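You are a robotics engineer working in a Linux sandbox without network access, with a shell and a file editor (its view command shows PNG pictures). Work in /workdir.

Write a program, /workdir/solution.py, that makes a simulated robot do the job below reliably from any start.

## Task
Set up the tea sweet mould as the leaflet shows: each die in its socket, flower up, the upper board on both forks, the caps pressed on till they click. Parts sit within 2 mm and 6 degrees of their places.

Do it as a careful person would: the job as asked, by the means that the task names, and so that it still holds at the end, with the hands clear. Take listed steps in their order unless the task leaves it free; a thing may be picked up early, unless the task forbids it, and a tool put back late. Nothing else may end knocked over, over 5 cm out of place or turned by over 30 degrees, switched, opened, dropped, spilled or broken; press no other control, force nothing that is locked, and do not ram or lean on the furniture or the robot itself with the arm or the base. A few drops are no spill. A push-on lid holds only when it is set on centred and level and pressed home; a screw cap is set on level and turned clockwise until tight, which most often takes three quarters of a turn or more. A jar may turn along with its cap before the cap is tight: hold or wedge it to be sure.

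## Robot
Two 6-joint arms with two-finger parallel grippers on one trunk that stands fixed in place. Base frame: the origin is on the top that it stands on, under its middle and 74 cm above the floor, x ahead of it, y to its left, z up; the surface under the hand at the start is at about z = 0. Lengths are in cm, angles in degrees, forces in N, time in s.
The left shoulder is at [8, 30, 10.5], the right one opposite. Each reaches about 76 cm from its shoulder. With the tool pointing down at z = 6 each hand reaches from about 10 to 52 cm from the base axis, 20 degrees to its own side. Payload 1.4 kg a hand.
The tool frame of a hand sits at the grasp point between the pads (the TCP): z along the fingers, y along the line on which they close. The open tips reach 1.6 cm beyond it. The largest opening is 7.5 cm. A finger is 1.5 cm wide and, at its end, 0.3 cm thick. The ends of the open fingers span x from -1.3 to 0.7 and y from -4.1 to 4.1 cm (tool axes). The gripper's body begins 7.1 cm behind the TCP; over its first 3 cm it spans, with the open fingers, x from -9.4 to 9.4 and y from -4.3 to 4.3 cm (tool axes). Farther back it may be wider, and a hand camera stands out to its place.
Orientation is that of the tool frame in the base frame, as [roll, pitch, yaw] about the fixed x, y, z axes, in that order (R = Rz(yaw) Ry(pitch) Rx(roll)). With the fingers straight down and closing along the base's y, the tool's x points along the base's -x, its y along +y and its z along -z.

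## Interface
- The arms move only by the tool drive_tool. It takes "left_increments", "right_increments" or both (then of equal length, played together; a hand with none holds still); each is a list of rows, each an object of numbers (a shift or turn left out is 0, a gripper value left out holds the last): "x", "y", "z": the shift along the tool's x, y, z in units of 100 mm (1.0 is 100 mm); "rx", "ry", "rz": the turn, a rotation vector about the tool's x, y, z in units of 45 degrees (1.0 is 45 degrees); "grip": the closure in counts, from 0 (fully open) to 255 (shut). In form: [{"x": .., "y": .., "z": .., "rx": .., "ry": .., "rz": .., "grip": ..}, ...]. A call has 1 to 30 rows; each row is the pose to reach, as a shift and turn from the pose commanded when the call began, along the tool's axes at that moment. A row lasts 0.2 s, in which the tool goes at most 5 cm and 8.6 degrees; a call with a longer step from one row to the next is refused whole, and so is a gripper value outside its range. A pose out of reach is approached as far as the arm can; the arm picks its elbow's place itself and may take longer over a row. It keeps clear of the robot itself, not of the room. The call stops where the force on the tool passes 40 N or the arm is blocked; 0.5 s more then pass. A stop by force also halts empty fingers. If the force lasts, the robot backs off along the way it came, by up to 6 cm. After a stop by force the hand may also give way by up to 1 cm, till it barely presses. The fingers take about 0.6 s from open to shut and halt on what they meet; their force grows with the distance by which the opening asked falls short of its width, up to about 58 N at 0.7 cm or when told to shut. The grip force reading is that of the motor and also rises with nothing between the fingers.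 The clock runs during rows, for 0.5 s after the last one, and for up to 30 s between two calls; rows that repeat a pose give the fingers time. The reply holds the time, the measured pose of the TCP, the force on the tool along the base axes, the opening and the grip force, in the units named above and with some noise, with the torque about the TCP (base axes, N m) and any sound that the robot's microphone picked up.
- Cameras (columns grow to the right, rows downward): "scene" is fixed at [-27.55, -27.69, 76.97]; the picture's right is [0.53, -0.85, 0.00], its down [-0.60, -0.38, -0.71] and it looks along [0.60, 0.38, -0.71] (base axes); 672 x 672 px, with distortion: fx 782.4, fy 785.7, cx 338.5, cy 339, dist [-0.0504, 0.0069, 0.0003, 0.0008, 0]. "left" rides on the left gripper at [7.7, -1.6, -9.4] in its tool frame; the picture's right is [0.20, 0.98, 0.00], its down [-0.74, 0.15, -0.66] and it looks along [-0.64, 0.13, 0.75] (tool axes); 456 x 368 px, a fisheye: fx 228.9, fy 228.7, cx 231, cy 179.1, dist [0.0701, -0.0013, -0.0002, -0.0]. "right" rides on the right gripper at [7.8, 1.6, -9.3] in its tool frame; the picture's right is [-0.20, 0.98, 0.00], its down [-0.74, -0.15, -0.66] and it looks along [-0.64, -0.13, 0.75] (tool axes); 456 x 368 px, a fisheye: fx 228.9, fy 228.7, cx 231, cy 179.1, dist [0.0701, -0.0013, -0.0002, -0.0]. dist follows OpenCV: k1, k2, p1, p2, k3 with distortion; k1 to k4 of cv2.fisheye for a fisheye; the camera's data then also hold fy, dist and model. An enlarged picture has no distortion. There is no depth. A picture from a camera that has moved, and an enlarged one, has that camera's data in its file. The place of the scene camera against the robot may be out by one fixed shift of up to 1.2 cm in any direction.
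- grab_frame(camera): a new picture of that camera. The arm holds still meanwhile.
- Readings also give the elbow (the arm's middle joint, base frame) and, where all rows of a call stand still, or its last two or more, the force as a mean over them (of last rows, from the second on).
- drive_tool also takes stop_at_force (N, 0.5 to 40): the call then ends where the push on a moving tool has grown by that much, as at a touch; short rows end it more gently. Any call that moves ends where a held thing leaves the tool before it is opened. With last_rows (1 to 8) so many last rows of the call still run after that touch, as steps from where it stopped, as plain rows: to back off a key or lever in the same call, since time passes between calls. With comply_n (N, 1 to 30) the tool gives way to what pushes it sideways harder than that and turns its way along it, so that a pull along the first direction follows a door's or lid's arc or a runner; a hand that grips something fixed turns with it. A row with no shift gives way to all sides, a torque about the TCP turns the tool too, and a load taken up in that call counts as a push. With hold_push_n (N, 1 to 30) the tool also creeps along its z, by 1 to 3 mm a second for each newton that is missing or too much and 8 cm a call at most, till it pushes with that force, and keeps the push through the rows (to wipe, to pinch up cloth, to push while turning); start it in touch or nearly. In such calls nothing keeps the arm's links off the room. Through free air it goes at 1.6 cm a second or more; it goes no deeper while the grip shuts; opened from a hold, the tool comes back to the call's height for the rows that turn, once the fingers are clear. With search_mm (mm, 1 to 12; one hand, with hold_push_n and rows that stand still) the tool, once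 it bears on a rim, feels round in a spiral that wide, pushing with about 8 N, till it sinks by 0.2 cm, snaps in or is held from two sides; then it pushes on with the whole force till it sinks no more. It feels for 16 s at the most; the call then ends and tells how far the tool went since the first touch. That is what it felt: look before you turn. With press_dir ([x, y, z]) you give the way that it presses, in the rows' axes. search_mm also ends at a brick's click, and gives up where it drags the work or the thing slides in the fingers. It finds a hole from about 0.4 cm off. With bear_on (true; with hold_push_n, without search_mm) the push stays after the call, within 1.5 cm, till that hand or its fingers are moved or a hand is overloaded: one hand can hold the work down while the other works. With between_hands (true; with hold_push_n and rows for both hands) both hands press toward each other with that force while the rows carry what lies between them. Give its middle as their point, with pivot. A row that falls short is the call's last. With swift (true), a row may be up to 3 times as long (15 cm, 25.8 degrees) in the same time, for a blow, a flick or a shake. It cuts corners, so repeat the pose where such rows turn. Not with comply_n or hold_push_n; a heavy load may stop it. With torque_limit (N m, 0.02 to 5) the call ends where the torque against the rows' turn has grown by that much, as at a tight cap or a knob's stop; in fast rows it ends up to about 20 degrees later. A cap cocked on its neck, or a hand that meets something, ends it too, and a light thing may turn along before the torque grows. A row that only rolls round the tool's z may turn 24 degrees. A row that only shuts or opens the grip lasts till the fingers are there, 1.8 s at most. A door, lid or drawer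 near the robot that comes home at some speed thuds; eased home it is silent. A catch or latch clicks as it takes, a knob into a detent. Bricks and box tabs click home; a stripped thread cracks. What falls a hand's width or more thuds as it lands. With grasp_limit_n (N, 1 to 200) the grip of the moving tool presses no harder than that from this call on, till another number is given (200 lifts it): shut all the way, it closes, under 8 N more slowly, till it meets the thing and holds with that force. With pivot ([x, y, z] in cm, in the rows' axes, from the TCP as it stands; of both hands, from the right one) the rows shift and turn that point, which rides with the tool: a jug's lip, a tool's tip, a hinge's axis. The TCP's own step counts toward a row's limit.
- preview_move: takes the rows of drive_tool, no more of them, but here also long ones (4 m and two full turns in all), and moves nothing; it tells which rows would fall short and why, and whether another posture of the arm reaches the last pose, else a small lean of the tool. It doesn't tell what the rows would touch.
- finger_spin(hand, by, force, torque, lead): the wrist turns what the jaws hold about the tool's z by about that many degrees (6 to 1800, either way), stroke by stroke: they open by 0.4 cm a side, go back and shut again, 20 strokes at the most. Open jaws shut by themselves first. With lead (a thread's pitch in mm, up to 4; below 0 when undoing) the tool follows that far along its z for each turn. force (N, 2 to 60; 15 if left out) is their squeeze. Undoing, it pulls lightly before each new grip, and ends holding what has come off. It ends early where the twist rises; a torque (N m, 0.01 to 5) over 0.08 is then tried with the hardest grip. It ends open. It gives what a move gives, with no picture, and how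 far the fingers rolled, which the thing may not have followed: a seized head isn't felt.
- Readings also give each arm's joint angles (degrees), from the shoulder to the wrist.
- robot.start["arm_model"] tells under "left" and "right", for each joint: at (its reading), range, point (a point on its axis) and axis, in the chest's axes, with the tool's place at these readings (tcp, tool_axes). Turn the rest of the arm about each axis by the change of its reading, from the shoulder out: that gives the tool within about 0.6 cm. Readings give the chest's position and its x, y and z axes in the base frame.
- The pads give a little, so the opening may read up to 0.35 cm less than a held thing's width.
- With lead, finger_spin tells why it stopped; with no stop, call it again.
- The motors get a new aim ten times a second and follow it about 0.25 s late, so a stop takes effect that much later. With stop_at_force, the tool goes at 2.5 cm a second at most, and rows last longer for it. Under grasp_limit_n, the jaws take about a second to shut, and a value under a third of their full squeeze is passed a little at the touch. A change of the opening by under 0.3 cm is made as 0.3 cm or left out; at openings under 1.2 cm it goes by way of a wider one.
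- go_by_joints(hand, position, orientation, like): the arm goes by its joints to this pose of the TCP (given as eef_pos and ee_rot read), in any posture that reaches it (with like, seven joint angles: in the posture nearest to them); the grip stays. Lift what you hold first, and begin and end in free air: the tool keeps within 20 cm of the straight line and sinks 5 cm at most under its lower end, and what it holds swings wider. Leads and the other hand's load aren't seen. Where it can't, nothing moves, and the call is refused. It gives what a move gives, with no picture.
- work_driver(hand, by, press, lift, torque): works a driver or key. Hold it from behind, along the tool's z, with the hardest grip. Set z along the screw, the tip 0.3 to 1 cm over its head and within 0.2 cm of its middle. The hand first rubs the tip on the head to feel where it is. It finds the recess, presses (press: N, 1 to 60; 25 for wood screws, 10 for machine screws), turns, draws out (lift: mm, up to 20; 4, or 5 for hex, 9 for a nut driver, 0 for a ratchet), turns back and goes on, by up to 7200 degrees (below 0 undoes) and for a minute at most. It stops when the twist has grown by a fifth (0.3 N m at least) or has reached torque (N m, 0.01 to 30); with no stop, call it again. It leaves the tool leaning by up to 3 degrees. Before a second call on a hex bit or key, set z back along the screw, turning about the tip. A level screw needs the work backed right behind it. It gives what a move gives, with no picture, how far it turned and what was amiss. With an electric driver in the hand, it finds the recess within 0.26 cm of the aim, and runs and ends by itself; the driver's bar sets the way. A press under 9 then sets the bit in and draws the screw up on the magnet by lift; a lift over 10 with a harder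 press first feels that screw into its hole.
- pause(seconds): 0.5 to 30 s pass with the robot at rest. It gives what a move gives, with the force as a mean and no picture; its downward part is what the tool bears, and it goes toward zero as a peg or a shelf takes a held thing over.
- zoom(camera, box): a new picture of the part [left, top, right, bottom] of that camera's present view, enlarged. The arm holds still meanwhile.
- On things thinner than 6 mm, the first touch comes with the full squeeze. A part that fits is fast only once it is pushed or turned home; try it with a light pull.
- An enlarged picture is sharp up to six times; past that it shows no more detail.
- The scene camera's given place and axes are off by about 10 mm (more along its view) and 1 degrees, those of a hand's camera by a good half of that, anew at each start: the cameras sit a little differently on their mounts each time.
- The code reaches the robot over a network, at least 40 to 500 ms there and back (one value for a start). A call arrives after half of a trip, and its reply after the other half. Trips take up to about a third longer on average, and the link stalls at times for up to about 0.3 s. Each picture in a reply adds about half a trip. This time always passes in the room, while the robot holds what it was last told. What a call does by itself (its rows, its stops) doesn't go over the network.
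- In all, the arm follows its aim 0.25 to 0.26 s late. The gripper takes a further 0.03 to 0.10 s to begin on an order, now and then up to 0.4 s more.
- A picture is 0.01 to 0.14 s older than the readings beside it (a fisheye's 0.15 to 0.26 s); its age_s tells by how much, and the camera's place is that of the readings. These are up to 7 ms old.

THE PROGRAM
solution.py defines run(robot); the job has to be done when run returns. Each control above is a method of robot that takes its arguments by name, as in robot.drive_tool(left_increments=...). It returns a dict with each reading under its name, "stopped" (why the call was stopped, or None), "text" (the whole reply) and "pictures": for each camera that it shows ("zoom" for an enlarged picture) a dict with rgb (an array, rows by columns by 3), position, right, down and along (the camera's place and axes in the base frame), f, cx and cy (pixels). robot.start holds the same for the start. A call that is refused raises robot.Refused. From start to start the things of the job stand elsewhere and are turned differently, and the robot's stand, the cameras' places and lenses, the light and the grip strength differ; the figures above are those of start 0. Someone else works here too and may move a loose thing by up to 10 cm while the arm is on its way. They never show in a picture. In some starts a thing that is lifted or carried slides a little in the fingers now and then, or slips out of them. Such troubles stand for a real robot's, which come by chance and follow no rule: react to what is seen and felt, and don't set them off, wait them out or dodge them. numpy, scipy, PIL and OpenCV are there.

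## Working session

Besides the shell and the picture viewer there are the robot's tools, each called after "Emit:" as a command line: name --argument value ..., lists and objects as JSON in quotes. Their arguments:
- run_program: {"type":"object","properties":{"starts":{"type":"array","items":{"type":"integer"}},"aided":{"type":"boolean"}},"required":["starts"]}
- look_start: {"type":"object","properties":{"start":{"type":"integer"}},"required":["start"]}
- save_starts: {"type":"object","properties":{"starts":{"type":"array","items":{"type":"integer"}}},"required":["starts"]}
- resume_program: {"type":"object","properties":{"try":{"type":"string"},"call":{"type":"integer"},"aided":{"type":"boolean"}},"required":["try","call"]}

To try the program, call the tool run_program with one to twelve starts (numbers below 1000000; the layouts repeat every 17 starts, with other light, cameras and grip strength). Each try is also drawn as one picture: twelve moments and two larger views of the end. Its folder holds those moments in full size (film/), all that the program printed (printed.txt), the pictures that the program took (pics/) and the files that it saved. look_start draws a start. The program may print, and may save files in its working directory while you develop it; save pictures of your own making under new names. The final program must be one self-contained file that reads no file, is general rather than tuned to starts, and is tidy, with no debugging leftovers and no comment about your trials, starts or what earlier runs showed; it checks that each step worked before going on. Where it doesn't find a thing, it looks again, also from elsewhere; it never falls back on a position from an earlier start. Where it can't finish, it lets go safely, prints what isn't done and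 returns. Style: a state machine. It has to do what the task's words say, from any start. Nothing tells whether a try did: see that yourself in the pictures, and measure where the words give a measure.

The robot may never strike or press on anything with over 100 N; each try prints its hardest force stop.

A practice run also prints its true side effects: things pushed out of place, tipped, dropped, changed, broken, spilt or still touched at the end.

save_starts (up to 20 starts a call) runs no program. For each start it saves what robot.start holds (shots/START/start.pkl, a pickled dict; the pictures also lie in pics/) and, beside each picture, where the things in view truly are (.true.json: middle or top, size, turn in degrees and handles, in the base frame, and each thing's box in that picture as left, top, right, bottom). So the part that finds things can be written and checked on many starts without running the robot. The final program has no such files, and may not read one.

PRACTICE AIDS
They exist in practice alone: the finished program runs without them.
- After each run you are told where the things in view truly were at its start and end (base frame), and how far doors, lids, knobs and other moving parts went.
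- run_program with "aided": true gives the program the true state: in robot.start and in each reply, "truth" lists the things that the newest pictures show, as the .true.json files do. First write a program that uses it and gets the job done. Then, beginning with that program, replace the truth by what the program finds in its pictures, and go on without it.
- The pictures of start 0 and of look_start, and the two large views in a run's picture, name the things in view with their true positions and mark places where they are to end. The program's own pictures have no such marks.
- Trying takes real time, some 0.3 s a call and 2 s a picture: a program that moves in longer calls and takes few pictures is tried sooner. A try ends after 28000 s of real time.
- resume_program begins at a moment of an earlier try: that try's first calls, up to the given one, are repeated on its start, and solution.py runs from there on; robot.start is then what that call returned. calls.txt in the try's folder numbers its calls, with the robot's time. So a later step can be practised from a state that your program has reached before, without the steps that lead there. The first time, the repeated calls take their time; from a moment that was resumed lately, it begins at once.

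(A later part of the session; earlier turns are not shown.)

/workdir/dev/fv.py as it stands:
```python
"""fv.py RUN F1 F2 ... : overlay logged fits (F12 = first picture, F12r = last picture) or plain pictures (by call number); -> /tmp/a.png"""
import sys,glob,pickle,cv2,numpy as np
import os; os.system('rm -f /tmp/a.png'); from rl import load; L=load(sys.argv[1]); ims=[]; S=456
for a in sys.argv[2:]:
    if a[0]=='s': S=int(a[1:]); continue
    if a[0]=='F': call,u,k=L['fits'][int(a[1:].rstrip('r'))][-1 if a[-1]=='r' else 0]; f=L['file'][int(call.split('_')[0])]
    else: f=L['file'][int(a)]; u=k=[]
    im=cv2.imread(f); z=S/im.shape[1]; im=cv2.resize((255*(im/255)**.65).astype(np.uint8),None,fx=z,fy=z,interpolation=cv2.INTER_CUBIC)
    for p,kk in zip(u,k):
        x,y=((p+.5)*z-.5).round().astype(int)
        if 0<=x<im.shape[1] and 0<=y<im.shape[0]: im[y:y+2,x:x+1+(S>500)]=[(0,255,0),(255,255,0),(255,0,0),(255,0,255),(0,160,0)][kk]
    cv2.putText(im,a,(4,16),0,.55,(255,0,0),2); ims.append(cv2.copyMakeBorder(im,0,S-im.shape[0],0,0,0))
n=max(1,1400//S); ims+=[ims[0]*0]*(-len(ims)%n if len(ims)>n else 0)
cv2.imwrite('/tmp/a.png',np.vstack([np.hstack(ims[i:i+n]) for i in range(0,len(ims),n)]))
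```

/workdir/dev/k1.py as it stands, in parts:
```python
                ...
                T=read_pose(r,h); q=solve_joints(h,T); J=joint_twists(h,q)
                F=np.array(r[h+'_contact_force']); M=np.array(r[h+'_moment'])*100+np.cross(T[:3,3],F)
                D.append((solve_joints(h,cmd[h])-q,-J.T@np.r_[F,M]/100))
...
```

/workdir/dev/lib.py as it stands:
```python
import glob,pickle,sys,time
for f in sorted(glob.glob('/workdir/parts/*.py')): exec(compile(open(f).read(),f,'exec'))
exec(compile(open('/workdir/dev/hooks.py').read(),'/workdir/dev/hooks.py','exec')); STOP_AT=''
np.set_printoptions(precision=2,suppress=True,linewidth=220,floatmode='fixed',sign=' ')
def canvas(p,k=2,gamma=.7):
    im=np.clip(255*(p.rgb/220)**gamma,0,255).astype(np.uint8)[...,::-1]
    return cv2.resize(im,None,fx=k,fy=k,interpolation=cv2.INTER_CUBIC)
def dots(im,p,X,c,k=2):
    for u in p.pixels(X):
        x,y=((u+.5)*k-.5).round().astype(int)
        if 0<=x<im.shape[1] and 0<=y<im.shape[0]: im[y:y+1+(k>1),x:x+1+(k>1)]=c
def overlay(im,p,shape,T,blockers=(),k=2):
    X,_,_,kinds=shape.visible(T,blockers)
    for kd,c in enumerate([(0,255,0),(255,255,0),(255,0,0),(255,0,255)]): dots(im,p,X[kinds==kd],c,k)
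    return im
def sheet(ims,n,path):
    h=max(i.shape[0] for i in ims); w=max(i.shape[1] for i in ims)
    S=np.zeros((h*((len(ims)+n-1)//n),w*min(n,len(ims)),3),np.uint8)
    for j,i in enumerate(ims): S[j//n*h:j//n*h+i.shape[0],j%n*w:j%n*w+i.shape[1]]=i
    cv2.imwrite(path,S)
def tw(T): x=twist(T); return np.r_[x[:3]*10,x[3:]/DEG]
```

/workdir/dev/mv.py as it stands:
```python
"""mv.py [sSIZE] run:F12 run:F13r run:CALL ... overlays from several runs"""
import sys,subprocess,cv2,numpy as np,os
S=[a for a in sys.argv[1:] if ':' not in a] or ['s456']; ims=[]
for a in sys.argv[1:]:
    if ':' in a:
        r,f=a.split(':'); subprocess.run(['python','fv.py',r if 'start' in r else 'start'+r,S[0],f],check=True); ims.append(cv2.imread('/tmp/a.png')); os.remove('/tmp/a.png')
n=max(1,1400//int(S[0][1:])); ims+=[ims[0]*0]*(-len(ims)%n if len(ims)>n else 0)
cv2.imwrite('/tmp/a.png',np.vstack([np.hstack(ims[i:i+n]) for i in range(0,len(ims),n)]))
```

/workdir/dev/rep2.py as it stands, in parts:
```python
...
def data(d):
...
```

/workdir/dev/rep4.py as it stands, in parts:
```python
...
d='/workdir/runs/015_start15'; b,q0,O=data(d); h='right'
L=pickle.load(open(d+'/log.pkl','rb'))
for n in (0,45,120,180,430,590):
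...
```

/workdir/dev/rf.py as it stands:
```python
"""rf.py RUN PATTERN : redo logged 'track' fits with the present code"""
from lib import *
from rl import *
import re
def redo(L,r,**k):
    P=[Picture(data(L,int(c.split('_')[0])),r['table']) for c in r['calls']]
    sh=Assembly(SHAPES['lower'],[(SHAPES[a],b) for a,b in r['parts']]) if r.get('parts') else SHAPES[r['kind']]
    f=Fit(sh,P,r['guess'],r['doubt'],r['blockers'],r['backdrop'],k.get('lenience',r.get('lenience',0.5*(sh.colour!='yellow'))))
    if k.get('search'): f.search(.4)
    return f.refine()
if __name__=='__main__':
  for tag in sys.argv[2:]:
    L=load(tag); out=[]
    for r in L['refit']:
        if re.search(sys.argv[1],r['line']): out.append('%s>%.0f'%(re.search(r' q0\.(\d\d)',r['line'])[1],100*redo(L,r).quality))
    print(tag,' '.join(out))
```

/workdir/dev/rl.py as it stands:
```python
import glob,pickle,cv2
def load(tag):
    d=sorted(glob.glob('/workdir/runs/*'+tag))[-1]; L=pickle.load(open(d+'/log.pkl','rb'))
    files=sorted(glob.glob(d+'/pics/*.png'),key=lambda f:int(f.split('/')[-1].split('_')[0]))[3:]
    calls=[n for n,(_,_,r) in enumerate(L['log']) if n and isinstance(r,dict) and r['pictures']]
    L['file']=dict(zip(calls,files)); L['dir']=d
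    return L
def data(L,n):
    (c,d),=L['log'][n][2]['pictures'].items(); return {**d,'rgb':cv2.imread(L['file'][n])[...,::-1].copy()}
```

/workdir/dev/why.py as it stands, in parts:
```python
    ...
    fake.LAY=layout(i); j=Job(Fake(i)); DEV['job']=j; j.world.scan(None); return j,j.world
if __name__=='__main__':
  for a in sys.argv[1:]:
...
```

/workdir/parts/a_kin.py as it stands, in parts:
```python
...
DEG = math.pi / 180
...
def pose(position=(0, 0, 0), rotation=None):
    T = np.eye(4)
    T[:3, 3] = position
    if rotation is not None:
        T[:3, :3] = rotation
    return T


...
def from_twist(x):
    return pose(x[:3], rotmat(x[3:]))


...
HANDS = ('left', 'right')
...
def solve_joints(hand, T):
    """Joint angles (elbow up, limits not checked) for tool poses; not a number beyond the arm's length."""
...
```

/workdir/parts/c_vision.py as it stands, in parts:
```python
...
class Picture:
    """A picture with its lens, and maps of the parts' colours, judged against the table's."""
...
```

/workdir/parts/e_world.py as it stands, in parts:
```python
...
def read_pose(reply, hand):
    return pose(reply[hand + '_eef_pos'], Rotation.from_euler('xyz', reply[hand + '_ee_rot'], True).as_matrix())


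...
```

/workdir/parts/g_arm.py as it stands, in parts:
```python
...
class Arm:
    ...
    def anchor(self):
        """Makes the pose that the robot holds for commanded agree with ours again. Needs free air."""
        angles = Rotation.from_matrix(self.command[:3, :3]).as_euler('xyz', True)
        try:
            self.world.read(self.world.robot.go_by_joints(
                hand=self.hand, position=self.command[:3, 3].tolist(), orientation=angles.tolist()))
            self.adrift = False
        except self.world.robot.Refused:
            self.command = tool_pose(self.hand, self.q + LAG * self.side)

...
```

```bash
cd /workdir && cp -r parts old/parts_v4 && ./s 018 | cut -c1-420; ./n 31 | awk '/PLAN cap/{f=1} f' | grep -v nudge | cut -c1-230 | head -70
```

```text
018_start1 462 718s END cpu 37.33 wall 891.46 | tbl 0 wig 2 ins 10 mov 2 gone 0 press ['14', '14'] OK
018_start4 543 836s END cpu 45.67 wall 898.05 | tbl 1 wig 1 ins 10 mov 1 gone 1 press ['14', '14'] OK
      195 a pose was out of reach | 221 a pose was out of reach | 246 a pose was out of reach 
018_start5 431 609s END cpu 36.90 wall 735.24 | tbl 0 wig 0 ins 10 mov 1 gone 0 press ['14', '14'] OK
      384 the cap 2 is not where it was 
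018_start15 712 922s END cpu 79.43 wall 1104.08 | tbl 4 wig 2 ins 10 mov 7 gone 2 press ['14', '14'] OK
      193 there is no room to grip the round die | 252 stopped in row 1 (right hand): the held thing left the tool; the comm | 373 a pose is out of reach | 423 a pose is out of reach | 457 the fork 2 is not where it was | 474 the fork 2 is not where it was 
018_start19 553 693s END cpu 47.20 wall 848.69 | tbl 1 wig 1 ins 10 mov 2 gone 0 press ['14', '14'] OK
      402 stopped in row 4 (right hand): the held thing left the tool; the comm 
018_start24 476 594s END cpu 40.44 wall 741.79 | tbl 2 wig 1 ins 10 mov 2 gone 0 press ['14', '14'] OK
018_start25 463 666s END cpu 48.42 wall 793.31 | tbl 1 wig 1 ins 10 mov 4 gone 0 press ['14', '14'] OK
018_start27 473 658s END cpu 51.12 wall 796.89 | tbl 1 wig 0 ins 10 mov 2 gone 2 press ['14', '14'] OK
018_start28 471 766s END cpu 40.35 wall 819.91 | tbl 1 wig 0 ins 10 mov 1 gone 0 press ['14', '14'] OK
      158 the oval die is not where it was 
018_start31 494 673s END cpu 39.27 wall 943.73 | tbl 1 wig 3 ins 12 mov 6 gone 0 press [] FAILED
      389 the cap by the round die doesn't click | 471 a pose was out of reach | 479 row 1 steps farther than a row can; nothing moved | 480 row 1 steps farther than a row can; nothing moved | 481 row 1 steps farther than a row can; nothing moved | 482 row 1 steps farther than a row can; nothing moved ...18
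018_start32 1517 2200s END cpu 135.46 wall 2820.24 | tbl 10 wig 13 ins 19 mov 19 gone 0 press ['14', '14'] OK
      166 the oval die is not where it was | 357 the fork by the diamond die doesn't go in | 402 a pose is out of reach | 446 a pose is out of reach | 554 the fork by the diamond die doesn't go in | 783 the upper board doesn't go in ...11
018_start33 472 780s END cpu 35.98 wall 878.52 | tbl 0 wig 1 ins 10 mov 4 gone 0 press ['14', '14'] OK
356 463s PLAN cap 2 right 1.22 cap by the round die 5.00
356 463s STATE approach
357 466s travel right 3 [-18.8 38.3 66.0 70.5 2.2 42.3]
360 469s track cap 2 right 0.78 F181 q0.91 p0.00 e12 s85 [0.4 -0.1 -0.5 -0.8 -0.7 -0.2]
363 472s track cap 2 right 1.08 F182 q0.90 p0.00 e12 s91 [0.5 0.1 -0.5 -0.4 -0.8 -0.5]
364 475s STATE take
365 475s track cap 2 right 0.91 F183 q0.74 p0.00 e8 s20 [-0.1 0.6 -0.0 -1.5 0.2 0.9]
365 475s grasp error [-2.0 -1.1 -1.5 0.4 -0.4 0.3]
366 477s grasp error [1.1 -0.2 2.9 -0.1 0.1 -0.1]
367 478s grasp error [-1.6 1.2 -4.5 -0.2 -0.2 -0.0]
369 482s gap 2.46 2.60
372 484s   first cap 2 right F184 q0.31 p0.00 e8 s104 [-2.5 -2.7 -2.1 -0.6 -1.8 0.3]
372 484s   MOVED cap 2 13.45
372 484s track cap 2 right 3.15 F185 q0.57 p0.00 e11 s89 [1.4 -16.6 -21.8 -29.7 -9.9 7.6]
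372 484s in hand [-6.7 -3.2 21.4 -2.8 -31.6 -6.4]
372 484s STATE carry
372 484s travel right 5 [65.0 -4.7 111.5 68.8 24.5 -86.9]
377 501s track lower board right 2.27 F186 q0.89 p0.00 e55 s33 [-0.1 0.2 0.3 0.5 0.2 0.2]
377 501s   first cap 2 right F187 q0.66 p0.00 e10 s40 [0.5 -0.1 -1.1 -1.0 -0.5 2.6]
377 501s track cap 2 right 1.63 F188 q0.68 p0.00 e10 s40 [0.6 -0.1 -0.8 -1.3 0.0 -3.0]
377 501s STATE insert
381 505s track lower board right 1.62 F189 q0.94 p0.00 e50 s35 [0.1 0.5 0.3 0.3 0.0 0.2]
381 505s   first cap 2 right F190 q0.64 p0.00 e10 s40 [-0.0 0.0 -0.2 0.5 -1.6 3.5]
381 505s track cap 2 right 0.90 F191 q0.64 p0.00 e10 s40 [-0.0 0.0 -0.2 0.5 -1.6 3.5]
381 505s align 0.09 [0.0 0.2 -0.1 0.8 0.3 2.7]
384 508s track lower board right 1.70 F192 q0.96 p0.00 e45 s39 [0.2 0.0 -0.6 0.3 0.1 0.0]
384 508s   first cap 2 right F193 q0.60 p0.00 e7 s40 [0.2 0.1 1.8 0.1 0.9 -0.1]
384 508s track cap 2 right 1.21 F194 q0.60 p0.00 e7 s40 [0.2 0.1 1.8 0.1 0.9 -0.1]
384 508s INSERTED cap by the round die [-0.5 -1.5 -3.3 -0.2 0.3 0.1]
384 508s STATE press
385 514s PRESSED 14 
386 518s PRESSED 20 
387 522s PRESSED 26 
388 526s PRESSED 31 
389 530s PRESSED 35 
389 530s SETBACK the cap by the round die doesn't click
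389 530s STATE recover
392 537s STATE set_down
392 537s travel right 3 [5.2 -0.9 123.2 69.6 22.4 -50.6]
396 544s   first cap 2 right F195 q0.48 p0.00 e9 s97 [0.6 -0.1 0.6 -0.2 -3.6 0.1]
396 544s track cap 2 right 4.73 F196 q0.54 p0.00 e9 s105 [2.3 -0.0 7.8 -1.1 -5.5 11.5]
402 554s identify cap right rival 0 [19.5 -46.9 1.3] 21.18 90.00 F197 q0.68 p0.00 e11 s62 [0.1 -2.6 -1.0 -15.2 -0.2 0.0]
402 554s STATE choose
402 554s STATE inspect
406 562s track lower board right 1.42 F198 q0.96 p0.00 e130 s20 [0.4 0.4 -0.4 0.1 0.2 -0.1]
406 562s track upper board right 1.77 F199 q0.93 p0.00 e95 s20 [0.0 0.3 -0.4 0.5 0.1 -0.1]
406 562s JUDGED upper board True 0.12 [0.1 -0.4 -0.1 0.1 -0.1 -0.1]
407 562s track fork 1 right 0.36 F200 q0.94 p0.00 e9 s51 [0.0 -0.2 -0.1 0.1 0.3 0.1]
407 562s JUDGED fork by the round die True 0.14 [0.2 0.2 0.0 -0.1 0.1 0.2]
410 567s track lower board right 1.59 F201 q0.97 p0.00 e72 s32 [-0.5 -0.5 0.1 -0.3 -0.1 0.0]
410 567s track upper board right 0.76 F202 q0.94 p0.00 e28 s36 [0.2 -0.1 -0.4 -0.2 -0.1 0.1]
410 567s JUDGED upper board True 0.12 [0.1 -0.4 -0.1 0.1 -0.1 -0.0]
410 567s JUDGED fork by the diamond die None 0.06 [0.1 -0.1 0.1 0.1 -0.1 -0.2]
410 567s STATE choose
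410 567s PLAN cap 1 right 8.00 cap by the round die 45.00
410 567s STATE approach
411 569s travel right 3 [-8.0 54.6 46.8 32.4 -8.1 -6.2]
414 573s track cap 1 right 2.43 F203 q0.79 p0.00 e13 s93 [1.5 2.3 0.2 -0.3 1.5 6.8]
417 576s track cap 1 right 2.54 F204 q0.81 p0.00 e13 s95 [0.2 -2.4 -1.0 -0.1 1.3 3.5]
418 579s STATE take
419 579s track cap 1 right 1.03 F205 q0.87 p0.00 e12 s20 [-0.1 -1.0 0.1 0.6 -0.2 0.3]
419 579s grasp error [2.8 -0.3 1.5 -0.2 0.6 0.3]
420 581s grasp error [2.7 -0.8 1.2 -0.0 0.2 -0.0]
421 582s grasp error [-3.5 -2.3 -2.2 0.4 -0.3 0.2]
423 586s gap 2.44 2.60
426 588s track cap 1 right 1.38 F206 q0.87 p0.00 e8 s121 [-0.1 2.3 1.5 -0.0 -0.6 0.3]
426 588s in hand [-0.3 0.1 -3.3 0.5 -0.0 0.4]
426 588s STATE carry
426 588s travel right 5 [42.0 -28.7 134.5 28.1 0.3 3.1]
430 598s track lower board right 1.69 F207 q0.95 p0.00 e96 s32 [0.1 0.4 0.8 0.3 0.0 0.1]
```

```bash
cd /workdir && ./n 31 | awk '$1>=430 && $1<=481' | cut -c1-260 | grep -v "track lower" | head -70; cd dev; python mv.py s340 31:F183 31:F185 31:F188 31:F194
```

```text
430 598s track cap 1 right 0.39 F208 q0.86 p0.00 e8 s42 [-0.3 -0.1 0.1 -0.4 -0.1 -0.5]
430 598s STATE insert
431 601s   nudge 0.13 [-0.8 0.6 -2.6 0.6 0.3 0.5]
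432 602s   nudge 0.12 [-0.3 -0.6 2.6 -0.5 -0.0 -0.6]
433 604s   nudge 0.17 [1.5 -0.3 -1.6 0.2 -0.3 0.5]
434 605s   nudge 0.15 [-1.2 0.3 2.0 -0.3 0.1 -0.6]
436 605s track cap 1 right 0.13 F210 q0.88 p0.00 e8 s42 [-0.1 0.0 0.0 0.0 -0.1 0.0]
436 605s align 0.09 [-0.5 0.1 2.0 -0.3 0.1 -0.4]
439 608s   first cap 1 right F212 q0.83 p0.00 e9 s42 [-2.0 -0.0 1.5 0.8 11.0 -0.2]
439 608s   MOVED cap 1 7.36
439 608s track cap 1 right 0.51 F213 q0.83 p0.00 e9 s42 [-2.0 -0.0 1.5 0.8 11.0 -0.2]
439 608s INSERTED cap by the round die [0.2 0.1 7.9 10.7 -0.9 2.7]
442 615s track cap 1 right 1.33 F215 q0.76 p0.00 e8 s43 [-1.4 0.4 -0.4 0.1 3.8 2.1]
442 615s WIGGLED cap by the round die [0.5 1.1 5.8 13.0 -1.1 5.8]
444 622s   nudge 0.25 [-0.6 2.4 -0.4 0.3 -0.2 -0.0]
445 623s   nudge 0.08 [0.4 -0.7 -0.1 -0.2 -0.1 0.1]
446 625s   nudge 0.05 [-0.3 0.4 0.2 -0.2 0.2 -0.2]
448 625s track cap 1 right 0.74 F217 q0.80 p0.00 e8 s42 [-0.1 -0.2 -0.1 -1.0 0.9 0.5]
448 625s align 0.05 [-0.2 -0.1 0.1 0.2 0.6 1.2]
451 628s   first lower board right F218 q0.85 p0.00 e65 s34 [-1.0 -0.0 -0.6 -0.1 0.1 -1.0]
451 628s   MOVED lower board 5.79
451 628s track cap 1 right 2.15 F220 q0.80 p0.00 e8 s39 [1.4 -0.2 -0.4 -0.4 2.1 -0.0]
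451 628s INSERTED cap by the round die [0.6 -6.0 10.1 -1.7 -0.3 1.7]
454 636s track cap 1 right 1.08 F222 q0.88 p0.00 e8 s42 [1.2 -0.3 -0.0 -0.3 0.6 0.4]
454 636s WIGGLED cap by the round die [0.2 -6.6 10.1 -1.9 -0.1 1.5]
456 640s   nudge 0.09 [0.7 0.5 0.4 0.1 -0.3 0.1]
457 641s   nudge 0.20 [-0.7 0.9 -5.4 0.7 0.5 0.2]
458 642s   nudge 0.14 [-0.5 -0.3 3.8 -0.4 -0.0 -0.4]
459 644s   nudge 0.15 [0.7 1.1 -2.1 0.3 -0.0 0.2]
461 644s track cap 1 right 1.42 F224 q0.81 p0.00 e9 s39 [1.0 -0.4 -0.1 0.4 1.9 0.3]
461 644s align 0.18 [1.0 1.2 -2.5 1.0 -0.2 0.1]
462 646s   nudge 0.08 [-0.6 -0.4 0.3 -0.0 0.2 -0.1]
464 646s track cap 1 right 1.10 F226 q0.83 p0.00 e9 s39 [1.0 -0.2 0.1 -0.2 1.1 -0.4]
464 646s align 0.07 [-0.4 -0.5 0.1 0.3 0.3 -0.4]
467 650s   first lower board right F227 q0.77 p0.00 e73 s39 [-1.2 2.5 -1.6 -1.1 0.6 -0.2]
467 650s   MOVED lower board 11.26
467 650s track cap 1 right 2.16 F229 q0.83 p0.00 e8 s40 [-0.4 -0.1 0.3 0.7 4.0 -1.0]
467 650s INSERTED cap by the round die [1.0 -0.9 8.9 -1.5 -0.2 0.5]
468 657s REPLY {'heard': 'snap'}
470 657s track cap 1 right 1.16 F231 q0.80 p0.00 e8 s39 [0.8 -0.2 0.2 -0.3 -1.1 -0.1]
470 657s WIGGLED cap by the round die [0.4 0.9 0.6 -0.5 0.2 0.5]
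470 657s STATE press
471 660s REPLY {'right hand out of reach, approached as far as the arm can': "row 7 (row 7: the arm would meet the robot's body; short by 0.4 cm and 1.0 degrees)"}
471 660s SETBACK a pose was out of reach
471 660s STATE recover
478 673s STATE choose
478 673s STATE inspect
479 673s SETBACK row 1 steps farther than a row can; nothing moved
479 673s STATE recover
479 673s STATE choose
479 673s STATE inspect
480 673s SETBACK row 1 steps farther than a row can; nothing moved
480 673s STATE recover
480 673s STATE choose
480 673s STATE inspect
481 673s SETBACK row 1 steps farther than a row can; nothing moved
481 673s STATE recover
481 673s STATE choose
481 673s STATE inspect
```

View /tmp/a.png

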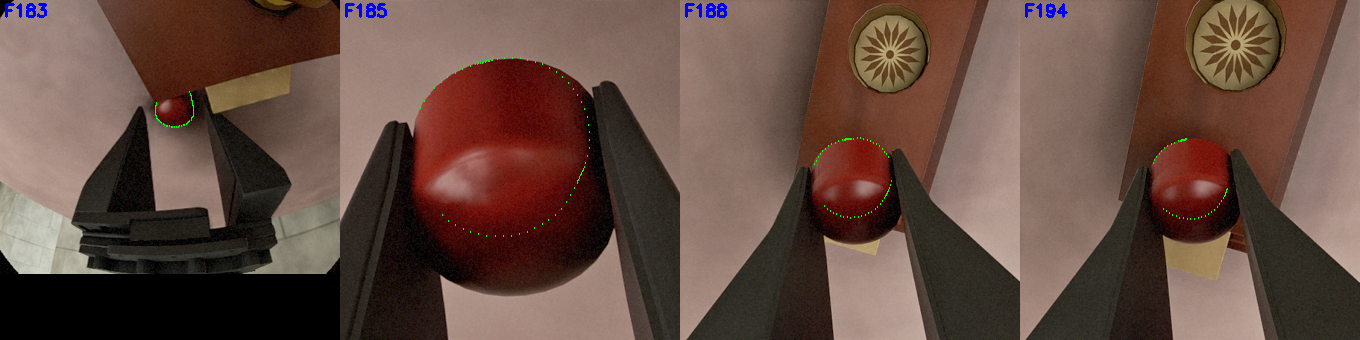

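```bash
cd /workdir && ls runs | tail -13 | tr '\n' ' ' && ls runs/018_start31/pics | wc -l && cd dev && cat > t4.py <<'E'
from rf import *
L=load('018_start31'); r=L['refit'][184]; P=[Picture(data(L,int(c.split('_')[0])),r['table']) for c in r['calls']]
p=P[0]; k=p.size[0]/340
for y in range(200,320,10):
    c=p.rgb[int(y*k),int(175*k)]; lg=np.log(c+6); print(y,c,lg[:2]-lg[1:]-r['table'][:2],'%.2f'%(lg[1]-r['table'][2]),'%.2f'%p.maps['red'][int(y*k),int(175*k)])
for x in (30,50,300,320):
    c=p.rgb[int(250*k),int(x*k)]; lg=np.log(c+6); print('finger',c,lg[:2]-lg[1:]-r['table'][:2])
for n in range(469,480):
    nm,k,rep=L['log'][n]; print(n,nm,{a:(len(b),{u:round(v,3) for u,v in b[0].items()}) if 'incr' in a else b for a,b in k.items()}, rep if isinstance(rep,str) else (rep.get('right_joint angles'),rep.get('right_eef_pos')))
E
python t4.py | cut -c1-300
```

```text
017_start3 018_start1 018_start15 018_start19 018_start24 018_start25 018_start27 018_start28 018_start31 018_start32 018_start33 018_start4 018_start5 480
200 [ 71.63   4.82   2.06] [ 1.71  0.19] -2.23 1.00
210 [ 63.81   3.51   1.73] [ 1.73  0.10] -2.36 1.00
220 [ 46.57   2.15   1.20] [ 1.60  0.01] -2.51 1.00
230 [ 36.59   2.65   1.96] [ 1.33 -0.03] -2.45 0.80
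240 [ 27.20   2.82   2.15] [ 1.06 -0.03] -2.44 0.38
250 [ 26.76   3.12   2.92] [ 1.02 -0.09] -2.40 0.36
260 [ 29.14   3.50   2.52] [ 1.05  0.00] -2.36 0.48
270 [ 27.33   5.54   2.84] [ 0.80  0.16] -2.17 0.18
280 [ 30.19   9.17   5.72] [ 0.61  0.15] -1.89 0.00
290 [ 30.47  15.65  10.06] [ 0.26  0.19] -1.54 0.00
300 [ 139.72  105.82   93.78] [ 0.00  0.00] 0.10 0.00
310 [ 136.35  102.50   90.44] [ 0.01  0.01] 0.07 0.00
finger [ 5.89  3.57  1.49] [-0.04  0.14]
finger [ 6.32  1.87  1.68] [ 0.19 -0.08]
finger [ 25.48  21.50  18.45] [-0.13  0.01]
finger [ 20.73  17.23  15.06] [-0.12 -0.01]
469 grab_frame {'camera': 'right'} (None, None)
470 zoom {'camera': 'right', 'box': [131, 51, 332, 252]} (None, None)
471 drive_tool {'right_increments': (17, {'x': 0.167, 'y': -0.026, 'z': -0.012, 'rx': 0.008, 'ry': 0.073, 'rz': -0.017})} ([49.4, -38.2, 0.0, 157.6, -0.7, 103.7, 10.5], [27.11, -10.28, 9.29])
472 pause {'seconds': 1.5} ([49.2, -38.3, 0.0, 157.6, -0.7, 103.7, 10.5], [27.14, -10.32, 9.32])
473 drive_tool {'right_increments': (4, {'x': 0.0, 'y': 0.0, 'z': 0.0, 'rx': -0.0, 'ry': 0.0, 'rz': 0.0, 'grip': 166})} ([49.3, -38.6, 0.0, 157.6, 0.3, 104.0, 10.7], [27.01, -10.58, 9.06])
474 drive_tool {'right_increments': (8, {'x': -0.077, 'y': 0.005, 'z': -0.029, 'rx': -0.002, 'ry': -0.015, 'rz': 0.004})} ([48.4, -39.0, 0.0, 152.3, 12.1, 103.3, 11.0], [26.26, -11.71, 9.54])
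475 drive_tool {'right_increments': (2, {'x': 0.0, 'y': 0.0, 'z': -0.0, 'rx': 0.0, 'ry': -0.0, 'rz': -0.0, 'grip': 121})} ([48.0, -38.9, 0.0, 152.3, 12.1, 102.8, 10.5], [26.32, -11.77, 9.52])
476 drive_tool {'right_increments': (7, {'x': 0.001, 'y': -0.012, 'z': -0.011, 'rx': 0.005, 'ry': 0.013, 'rz': -0.001})} ([47.3, -36.4, 0.0, 146.5, 22.6, 102.2, 10.6], [25.6, -12.75, 9.66])
477 drive_tool {'right_increments': (7, {'x': 0.053, 'y': -0.005, 'z': 0.028, 'rx': 0.008, 'ry': 0.044, 'rz': -0.009})} ([46.5, -31.4, 0.0, 142.9, 37.5, 101.3, 9.7], [22.86, -15.93, 6.98])
478 drive_tool {'right_increments': (2, {'x': 0.0, 'y': 0.0, 'z': 0.0, 'rx': -0.0, 'ry': -0.0, 'rz': -0.0, 'grip': 0})} ([46.5, -31.4, 0.0, 142.9, 37.5, 101.4, 9.7], [22.84, -15.92, 6.99])
479 drive_tool {'right_increments': (11, {'x': 0.277, 'y': -0.046, 'z': 0.06, 'rx': 0.037, 'ry': 0.209, 'rz': 0.013})} row 1 steps farther than a row can; nothing moved
```

```bash
cd /workdir/dev && cat > cmd.py <<'E'
"""cmd.py RUN HAND FROM TO : commanded vs measured joints"""
from lib import *
def commands(L):
    C={h:read_pose(L['log'][0][2],h) for h in HANDS}
    for n,(nm,k,rep) in enumerate(L['log']):
        if isinstance(rep,str): continue
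        if nm=='go_by_joints': C[k['hand']]=pose(k['position'],Rotation.from_euler('xyz',k['orientation'],True).as_matrix())
        if nm=='drive_tool':
            h=next(h for h in HANDS if h+'_increments' in k)
            R=[C[h]@from_twist(np.array([row[a] for a in ('x','y','z','rx','ry','rz')])*np.repeat((10,45*DEG),3)) for row in k[h+'_increments']]
            bad=bool(rep['stopped'] or any('out of reach' in a for a in rep))
            yield n,h,[C[h]]+R,rep,bad
            C[h]=read_pose(rep,h) if bad else R[-1]
if __name__=='__main__':
    np.set_printoptions(precision=1)
    L=pickle.load(open(sorted(glob.glob('/workdir/runs/*'+sys.argv[1]))[-1]+'/log.pkl','rb'))
    for n,h,R,rep,bad in commands(L):
        if h==sys.argv[2] and int(sys.argv[3])<=n<=int(sys.argv[4]):
            T=read_pose(rep,h); q=solve_joints(h,T)
            print(n,len(R)-1,'q',q/DEG,'lead',(solve_joints(h,R[-1])-q)/DEG,'p',T[:3,3],'dp',R[-1][:3,3]-T[:3,3],'F',np.round(rep[h+'_contact_force']).astype(int),'!'*bad)
E
mv cmd.py cm.py; python cm.py start31 right 426 478; python - <<'E'
import pickle
L=pickle.load(open('/workdir/runs/018_start31/log.pkl','rb'))
for n in (468,471,474): print([ (k,v) for k,v in L['log'][n][2].items() if not k.startswith(('left_','right_','chest','text','pict'))])
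E
```

```text
427 24 q [ 26.2 -11.8 110.5  30.6   2.0   0.2] lead [ 0.2 -0.2  0.6 -0.5  0.1  0.1] p [ 40.0 -13.9  19.9] dp [-0.1  0.1 -0.2] F [ 3  0  2] 
428 12 q [ 42.0 -29.1 134.6  28.4   0.2   3.3] lead [ 0.1  0.1  0.2 -0.5 -0.2  0.1] p [ 27.1 -10.7  13.0] dp [ 0.0  0.2 -0.0] F [ 0 -1 -2] 
431 6 q [ 41.4 -28.1 137.9  24.5  -0.3   2.4] lead [ 0.2  0.2  0.1 -0.6  0.2  0.3] p [ 27.4 -10.8  11.2] dp [ 0.1  0.2 -0.0] F [ 0  1  1] 
432 3 q [ 42.0 -28.8 137.7  24.4   0.6   3.6] lead [ 0.1 -0.1 -0.2 -0.6  0.1  0.3] p [ 27.4 -10.6  11.7] dp [ 0.2  0.2  0.3] F [ 0 -1 -1] 
433 3 q [ 41.6 -28.1 137.9  24.2  -0.5   3.0] lead [ 0.1  0.2  0.2 -0.4  0.2 -0.1] p [ 27.4 -10.6  11.3] dp [ 0.1  0.0 -0.1] F [-1  0 -1] 
434 3 q [ 41.9 -28.9 137.7  24.6   0.6   3.5] lead [ 0.1 -0.1 -0.2 -0.2  0.2  0.0] p [ 27.4 -10.7  11.6] dp [ 0.1  0.1  0.3] F [ 0  0  2] 
437 10 q [ 41.6 -28.8 140.7  20.4  -0.1   2.8] lead [ 0.0  1.4  1.1 -0.9 -0.1 -0.1] p [ 27.6 -10.5  10.6] dp [-0.2 -0.1 -1.2] F [-4 -2  6] 
440 24 q [ 41.9 -28.6 141.0  20.0  -0.0   2.7] lead [-0.3  1.2  0.8 -0.4 -0.2 -0.1] p [ 27.5 -10.4  10.4] dp [-0.1 -0.2 -1.0] F [-4 -5  4] 
443 4 q [ 41.7 -28.3 138.8  22.3  -0.2   2.6] lead [ 0.0 -0.8  0.1  0.0 -0.1 -0.1] p [ 27.6 -10.4  11.3] dp [-0.1 -0.0  0.3] F [ 0  0 -1] 
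444 19 q [ 47.0 -39.8 151.9   8.4  10.1   7.7] lead [ 0.4 -0.3  0.7 -1.2  0.7  0.3] p [ 27.1 -10.8  11.3] dp [ 0.0  0.1  0.0] F [ 1  0  1] 
445 3 q [ 47.2 -39.2 152.0   7.2  10.2   7.6] lead [ 0.4  0.3 -0.1 -0.7  0.8 -0.0] p [ 27.3 -10.5  11.3] dp [ 0.2  0.1  0.2] F [ 0 -1 -1] 
446 3 q [ 47.4 -39.4 152.0   7.5  10.7   7.6] lead [ 0.2  0.3 -0.3 -0.2  0.4 -0.0] p [ 27.2 -10.6  11.3] dp [ 0.1  0.1  0.2] F [ 1  0  0] 
449 9 q [ 47.9 -38.5 154.9   0.9  11.9   9.1] lead [ 0.2  0.7  1.1  1.3  0.3  0.3] p [ 27.7 -10.0  10.9] dp [-0.5 -0.5 -1.5] F [-1 -1  4] 
452 24 q [ 48.3 -38.5 155.2   0.3  12.7   9.4] lead [-0.2  0.7  0.8  1.8 -0.5 -0.0] p [ 27.8 -10.0  10.9] dp [-0.5 -0.5 -1.5] F [ 1 -2  1] 
455 3 q [ 48.1 -39.1 154.1   1.6  12.7   9.4] lead [ 0.2 -0.1 -0.2  0.3  0.2  0.1] p [ 27.8 -10.1  11.6] dp [-0.1  0.1  0.1] F [ 0  0 -1] 
456 6 q [ 49.5 -39.3 152.6   6.1  14.7  11.3] lead [ 0.2  0.0 -0.1 -0.0  0.5 -0.0] p [ 27.2 -10.4  11.4] dp [ 0.1 -0.0  0.1] F [ 0  0  0] 
457 3 q [ 49.5 -38.6 153.3   5.3  14.9  10.6] lead [ 0.2  0.1 -0.1  0.0  0.5 -0.0] p [ 27.3 -10.5  10.8] dp [ 0.0 -0.0  0.0] F [-1  1  0] 
458 4 q [ 49.6 -39.5 152.2   6.3  15.3  11.3] lead [ 0.1 -0.2 -0.2 -0.1  0.1  0.2] p [ 27.3 -10.4  11.7] dp [ 0.0  0.1  0.3] F [ 0  0 -1] 
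459 3 q [ 49.6 -39.2 153.0   5.7  14.8  11.1] lead [-0.3  0.4  0.1 -0.5 -0.3 -0.3] p [ 27.2 -10.4  11.1] dp [ 0.1 -0.0 -0.2] F [ 0  0  1] 
462 4 q [ 49.5 -39.7 153.4   4.8  15.3  10.6] lead [-0.3 -0.3  0.2 -0.4 -0.1 -0.2] p [ 27.4 -10.5  11.4] dp [ 0.1 -0.1  0.1] F [ 0  0  1] 
465 9 q [ 48.9 -39.3 156.7  -1.5  13.9  10.1] lead [ 0.1  0.7  0.9  0.7  0.1  0.2] p [ 27.7 -10.1  10.7] dp [-0.4 -0.3 -1.2] F [-2 -1  4] 
468 24 q [ 49.0 -38.6 157.4  -1.6  14.1  10.0] lead [-0.1  0.0  0.2  0.8 -0.1  0.3] p [ 27.5 -10.3   9.9] dp [-0.2 -0.2 -0.4] F [ 0  1  0] 
471 17 q [ 49.3 -38.3 157.6  -0.7  13.6  10.4] lead [-0.4 -0.3 -0.0 -0.1  0.3 -0.1] p [ 27.1 -10.3   9.3] dp [ 0.2 -0.2  0.2] F [ 4  3  7] !
473 4 q [ 49.3 -38.6 157.7   0.2  14.1  10.7] lead [ 0.0  0.3 -0.1 -0.9 -0.5 -0.3] p [ 27.0 -10.6   9.1] dp [ 0.1  0.3  0.2] F [  0   0  10] 
474 8 q [ 48.3 -39.0 152.3  12.2  13.2  10.9] lead [ 0.6 -1.9 -1.2 -3.4  0.5 -0.5] p [ 26.3 -11.7   9.5] dp [ 0.8  1.1  2.8] F [ 0  0  7] 
475 2 q [ 48.0 -39.0 152.3  12.2  12.8  10.6] lead [ 1.0 -2.0 -1.2 -3.4  0.9 -0.2] p [ 26.3 -11.8   9.5] dp [ 0.8  1.2  2.8] F [-1  1  6] 
476 7 q [ 47.3 -36.4 146.4  22.8  12.1  10.7] lead [ 0.4 -3.8 -1.0 -2.9  0.3 -0.4] p [ 25.6 -12.8   9.7] dp [ 0.8  1.0  3.2] F [-1  0  7] 
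477 7 q [ 46.5 -31.5 142.9  37.5  11.4   9.7] lead [ 0.5 -5.6 -3.5 -7.4  0.4  0.6] p [ 22.9 -15.9   7.0] dp [ 2.8  3.2  6.0] F [ 0  0  0] 
478 2 q [ 46.6 -31.5 142.9  37.5  11.4   9.8] lead [ 0.4 -5.6 -3.5 -7.5  0.4  0.5] p [ 22.8 -15.9   7.0] dp [ 2.8  3.1  5.9] F [ 0  0  0] 
[('stopped', None), ('time', 656.8), ("right joints allow a turn about the tool's z of", [110.0, -130.0]), ('heard', 'snap')]
[('stopped', None), ('time', 659.9), ('right hand out of reach, approached as far as the arm can', "row 7 (row 7: the arm would meet the robot's body; short by 0.4 cm and 1.0 degrees)"), ("right joints allow a turn about the tool's z of", [110.0, -140.0])]
[('stopped', None), ('time', 666.0), ("right joints allow a turn about the tool's z of", [110.0, -140.0])]
```

```bash
cd /workdir && ls && wc -l parts/*.py && ls runs | tail -15
```

```text
build.sh
dev
n
old
parts
pics
runs
s
shots
solution.py
start0
   177 parts/a_kin.py
   351 parts/b_shapes.py
   245 parts/c_vision.py
   124 parts/d_belief.py
   314 parts/e_world.py
   178 parts/f_plan.py
   129 parts/g_arm.py
    93 parts/h_moves.py
   430 parts/i_job.py
  2041 total
# Notes (dev)
Build: parts/*.py are concatenated into solution.py; dev/exp_common.py = quick probe helper. Never override PYTHONPATH (cv2).
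## Geometry (cm), part frames have origin at bottom centre, truth yaw = frame's x
- lower board 35.6x7.2x3.6; sockets x=-9.6 round,-4.8 square,0 oval,4.8 hex,9.6 diamond; depth ~1.0; rim = die+0.17, wall = die+~0.045; label on -y side
- rails x 13.35..17.35, y 1.75..2.6, ~0.38 high, chamfer .15; posts x=+-14.3 r .6 to z7.35, shoulder 7.5, tip r .4 to 8.4, r .25 at 8.65
- upper 32x5.6x2.4, holes die+0.08, post holes 10-gon r .68; rests z 5.2..7.6
- fork 6.2x3.4x1.6, slot opens to -x, x -3.1..-0.9, width ~1.3; place centre at +-15.85 (leaflet)
- dies h 4, top chamfer .1: round 16-gon r1.6; square 2.6; oval 12-gon 1.2x1.9; hex r1.7 vertex on x; diamond 1.5x2. cap r1.3 h2.1 domed
- finger outline (x,z): (.7,1.6),(-.5,1.6),(-5.5,-3.7),(-9.3,-4.9),top -6.8; thickness .3@1.6,.55@0,.9@-1.5,2.3@-5; plate z-6.9..-8.5,x-9.2..-.2,y+-3.9; cyl r2.85 about x=-4.4 to z-18; J5 housing x-13.6..-7.6,z-13.4..-20.5 (on link4); camera cube (8.1,-+1.7,-10.7) r1.7
## Arm: follows cmd within ~2 mm (per joint deadband ~0.3-0.5deg), stick-slip ~0.6mm, ~1 N/mm; drive_tool gives no pictures; q4<=88 limits height of a vertical tool
015_start9
016_start3
017_start3
018_start1
018_start15
018_start19
018_start24
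018_start25
018_start27
018_start28
018_start31
018_start32
018_start33
018_start4
018_start5
```

```bash
cd /workdir && cat parts/g_arm.py
```

```text
# ---------------------------------------------------------------- moving

LAG = np.array([0.17, 0.3, 0.32, 0.22, 0.26, 0.25]) * DEG  # by which friction holds a joint behind its command
STIFFNESS = np.array([80, 80, 80, 10, 10, 10]) * 100  # of the joints, in N cm a radian
MOST_LEAD = np.array([1, 2, 2, 4, 4, 3]) * DEG


class Setback(Exception):
    """A step didn't work out."""


def subdivided(path):
    return np.vstack([np.linspace(a, b, 12) for a, b in zip(path, path[1:])])


class Arm:
    def __init__(self, world, hand):
        self.world, self.belief, self.hand = world, world.belief, hand
        self.command = read_pose(world.robot.start, hand)
        self.side = np.zeros(6)  # the way in which each joint was last driven
        self.heard = ''
        self.adrift = True  # whether the robot's commanded pose may differ from ours

    @property
    def q(self):
        return self.belief.readings[self.hand]

    @property
    def tool(self):
        return self.belief.pose(self.hand)

    def _send(self, commands, gaps=None, **options):
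        rows = []
        for i, command in enumerate(commands):
            step = twist(inv(self.command) @ command) / np.repeat((10, 45 * DEG), 3)
            rows.append(dict(zip(('x', 'y', 'z', 'rx', 'ry', 'rz'), map(float, step))))
            if gaps is not None:
                rows[-1]['grip'] = round(255 * float(np.clip(1 - gaps[i] / OPEN, 0, 1)))
        reply = self.world.robot.drive_tool(**{self.hand + '_increments': rows}, **options)
        self.world.read(reply)
        self.heard += str(reply.get('heard', ''))
        if reply['stopped'] or any('out of reach' in key for key in reply):
            self.command, self.adrift = read_pose(reply, self.hand), True
            raise Setback(reply['stopped'] or 'a pose was out of reach')
        self.command = commands[-1]

    def anchor(self):
        """Makes the pose that the robot holds for commanded agree with ours again. Needs free air."""
        angles = Rotation.from_matrix(self.command[:3, :3]).as_euler('xyz', True)
        try:
            self.world.read(self.world.robot.go_by_joints(
                hand=self.hand, position=self.command[:3, 3].tolist(), orientation=angles.tolist()))
            self.adrift = False
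        except self.world.robot.Refused:
            self.command = tool_pose(self.hand, self.q + LAG * self.side)

    def follow(self, path, pace, keep_lead=False):
        """Passes the joint readings of the path, by at most the pace in a row, allowing for friction.

        With keep_lead the command stays as far ahead as load and friction hold the arm back now.
        """
        path = subdivided(path)
        tools = tool_pose(self.hand, path)
        steps = np.maximum(norm(np.diff(tools[:, :3, 3], axis=0)), 30 * norm(rotvec(inv(tools[:-1]) @ tools[1:])))
        way = np.r_[0, np.cumsum(steps + 1e-9)]
        time = np.linspace(0, 1, math.ceil(1.5 * way[-1] / pace) + 2)
        share = time - np.sin(2 * math.pi * time) / (4 * math.pi)
        path = np.array([np.interp(share * way[-1], way, angles) for angles in path.T]).T
        lead = np.clip(solve_joints(self.hand, self.command) - path[0] - LAG * self.side, -MOST_LEAD, MOST_LEAD)
        commands = []
        for before, q, done in zip(path, path[1:], share[1:]):
            self.side = np.clip(self.side + (q - before) / (0.04 * DEG), -1, 1)
            commands.append(tool_pose(self.hand, q + LAG * self.side + lead * (1 if keep_lead else 1 - done)))
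        commands.append(commands[-1])
        for start in range(0, len(commands), 24):
            self._send(commands[start:start + 24])

    def cross(self, path, pace=3.8):
        """Follows a path through free air. If it is stopped, other than by a lost load, the arm goes back."""
        try:
            self.follow(path, pace)
        except Setback:
            if self.world.gap[self.hand] > SHUT:
                path = subdivided(path)
                self.follow([self.q, *path[max(norm(path - self.q).argmin() - 1, 0)::-1]], pace / 2)
            raise

    def travel(self, goal, pace=3.8):
        """Goes round the obstacles to these joint readings."""
        if not joint_room(self.hand, goal) > 0:
            raise Setback('a pose is out of reach')
        if abs(goal - self.q).max() > 1.5 * DEG:
            path = Space(self.world, self.hand).route(goal)
            if path is None:
                raise Setback('no way is free')
            note('travel', self.hand, len(path), goal / DEG)  # dev
            self.cross(path, pace)
        if self.adrift:
            self.anchor()

    def glide(self, tool, pace=1.0, keep_lead=True):
        """Takes the tool straight to a true pose."""
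        start = self.tool
        path = self.belief.joints(self.hand, np.array([blend(start, tool, share) for share in np.linspace(0, 1, 6)]))
        if np.isnan(path).any():
            raise Setback('a pose is out of reach')
        low, high = joint_limits(self.hand)
        self.follow(np.clip(path - path[0] + self.q, low + DEG, high - DEG), pace, keep_lead)

    def lift(self, height, pace=1.0):
        """Takes the tool straight up, or by the shoulder if that is out of reach, and eases off what it leant on."""
        tool = shift(z=height) @ self.tool
        if np.isnan(self.belief.joints(self.hand, tool)).any():
            tool = self.belief.links(self.hand, self.q - (0, height / 55, 0, 0, 0, 0))[-1]
        self.glide(tool, pace, keep_lead=False)

    def push(self, point, forces):
        """Leans on a point with these forces, one in a row, and eases off again."""
        forces = np.vstack([np.linspace(0, forces[0], 5)[1:], forces, np.linspace(forces[-1], 0, 5)[1:]])
        torques = np.c_[forces, np.cross(point, forces)] @ joint_twists(self.hand, self.q)
        low, high = joint_limits(self.hand)
        q = solve_joints(self.hand, self.command) + torques / STIFFNESS
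        self._send(tool_pose(self.hand, np.clip(q, low + DEG / 2, high - DEG / 2)))

    def grip(self, *gaps):
        """Takes the fingers through these openings, one in a row."""
        self._send([self.command] * (len(gaps) + 1), [*gaps, gaps[-1]])
```

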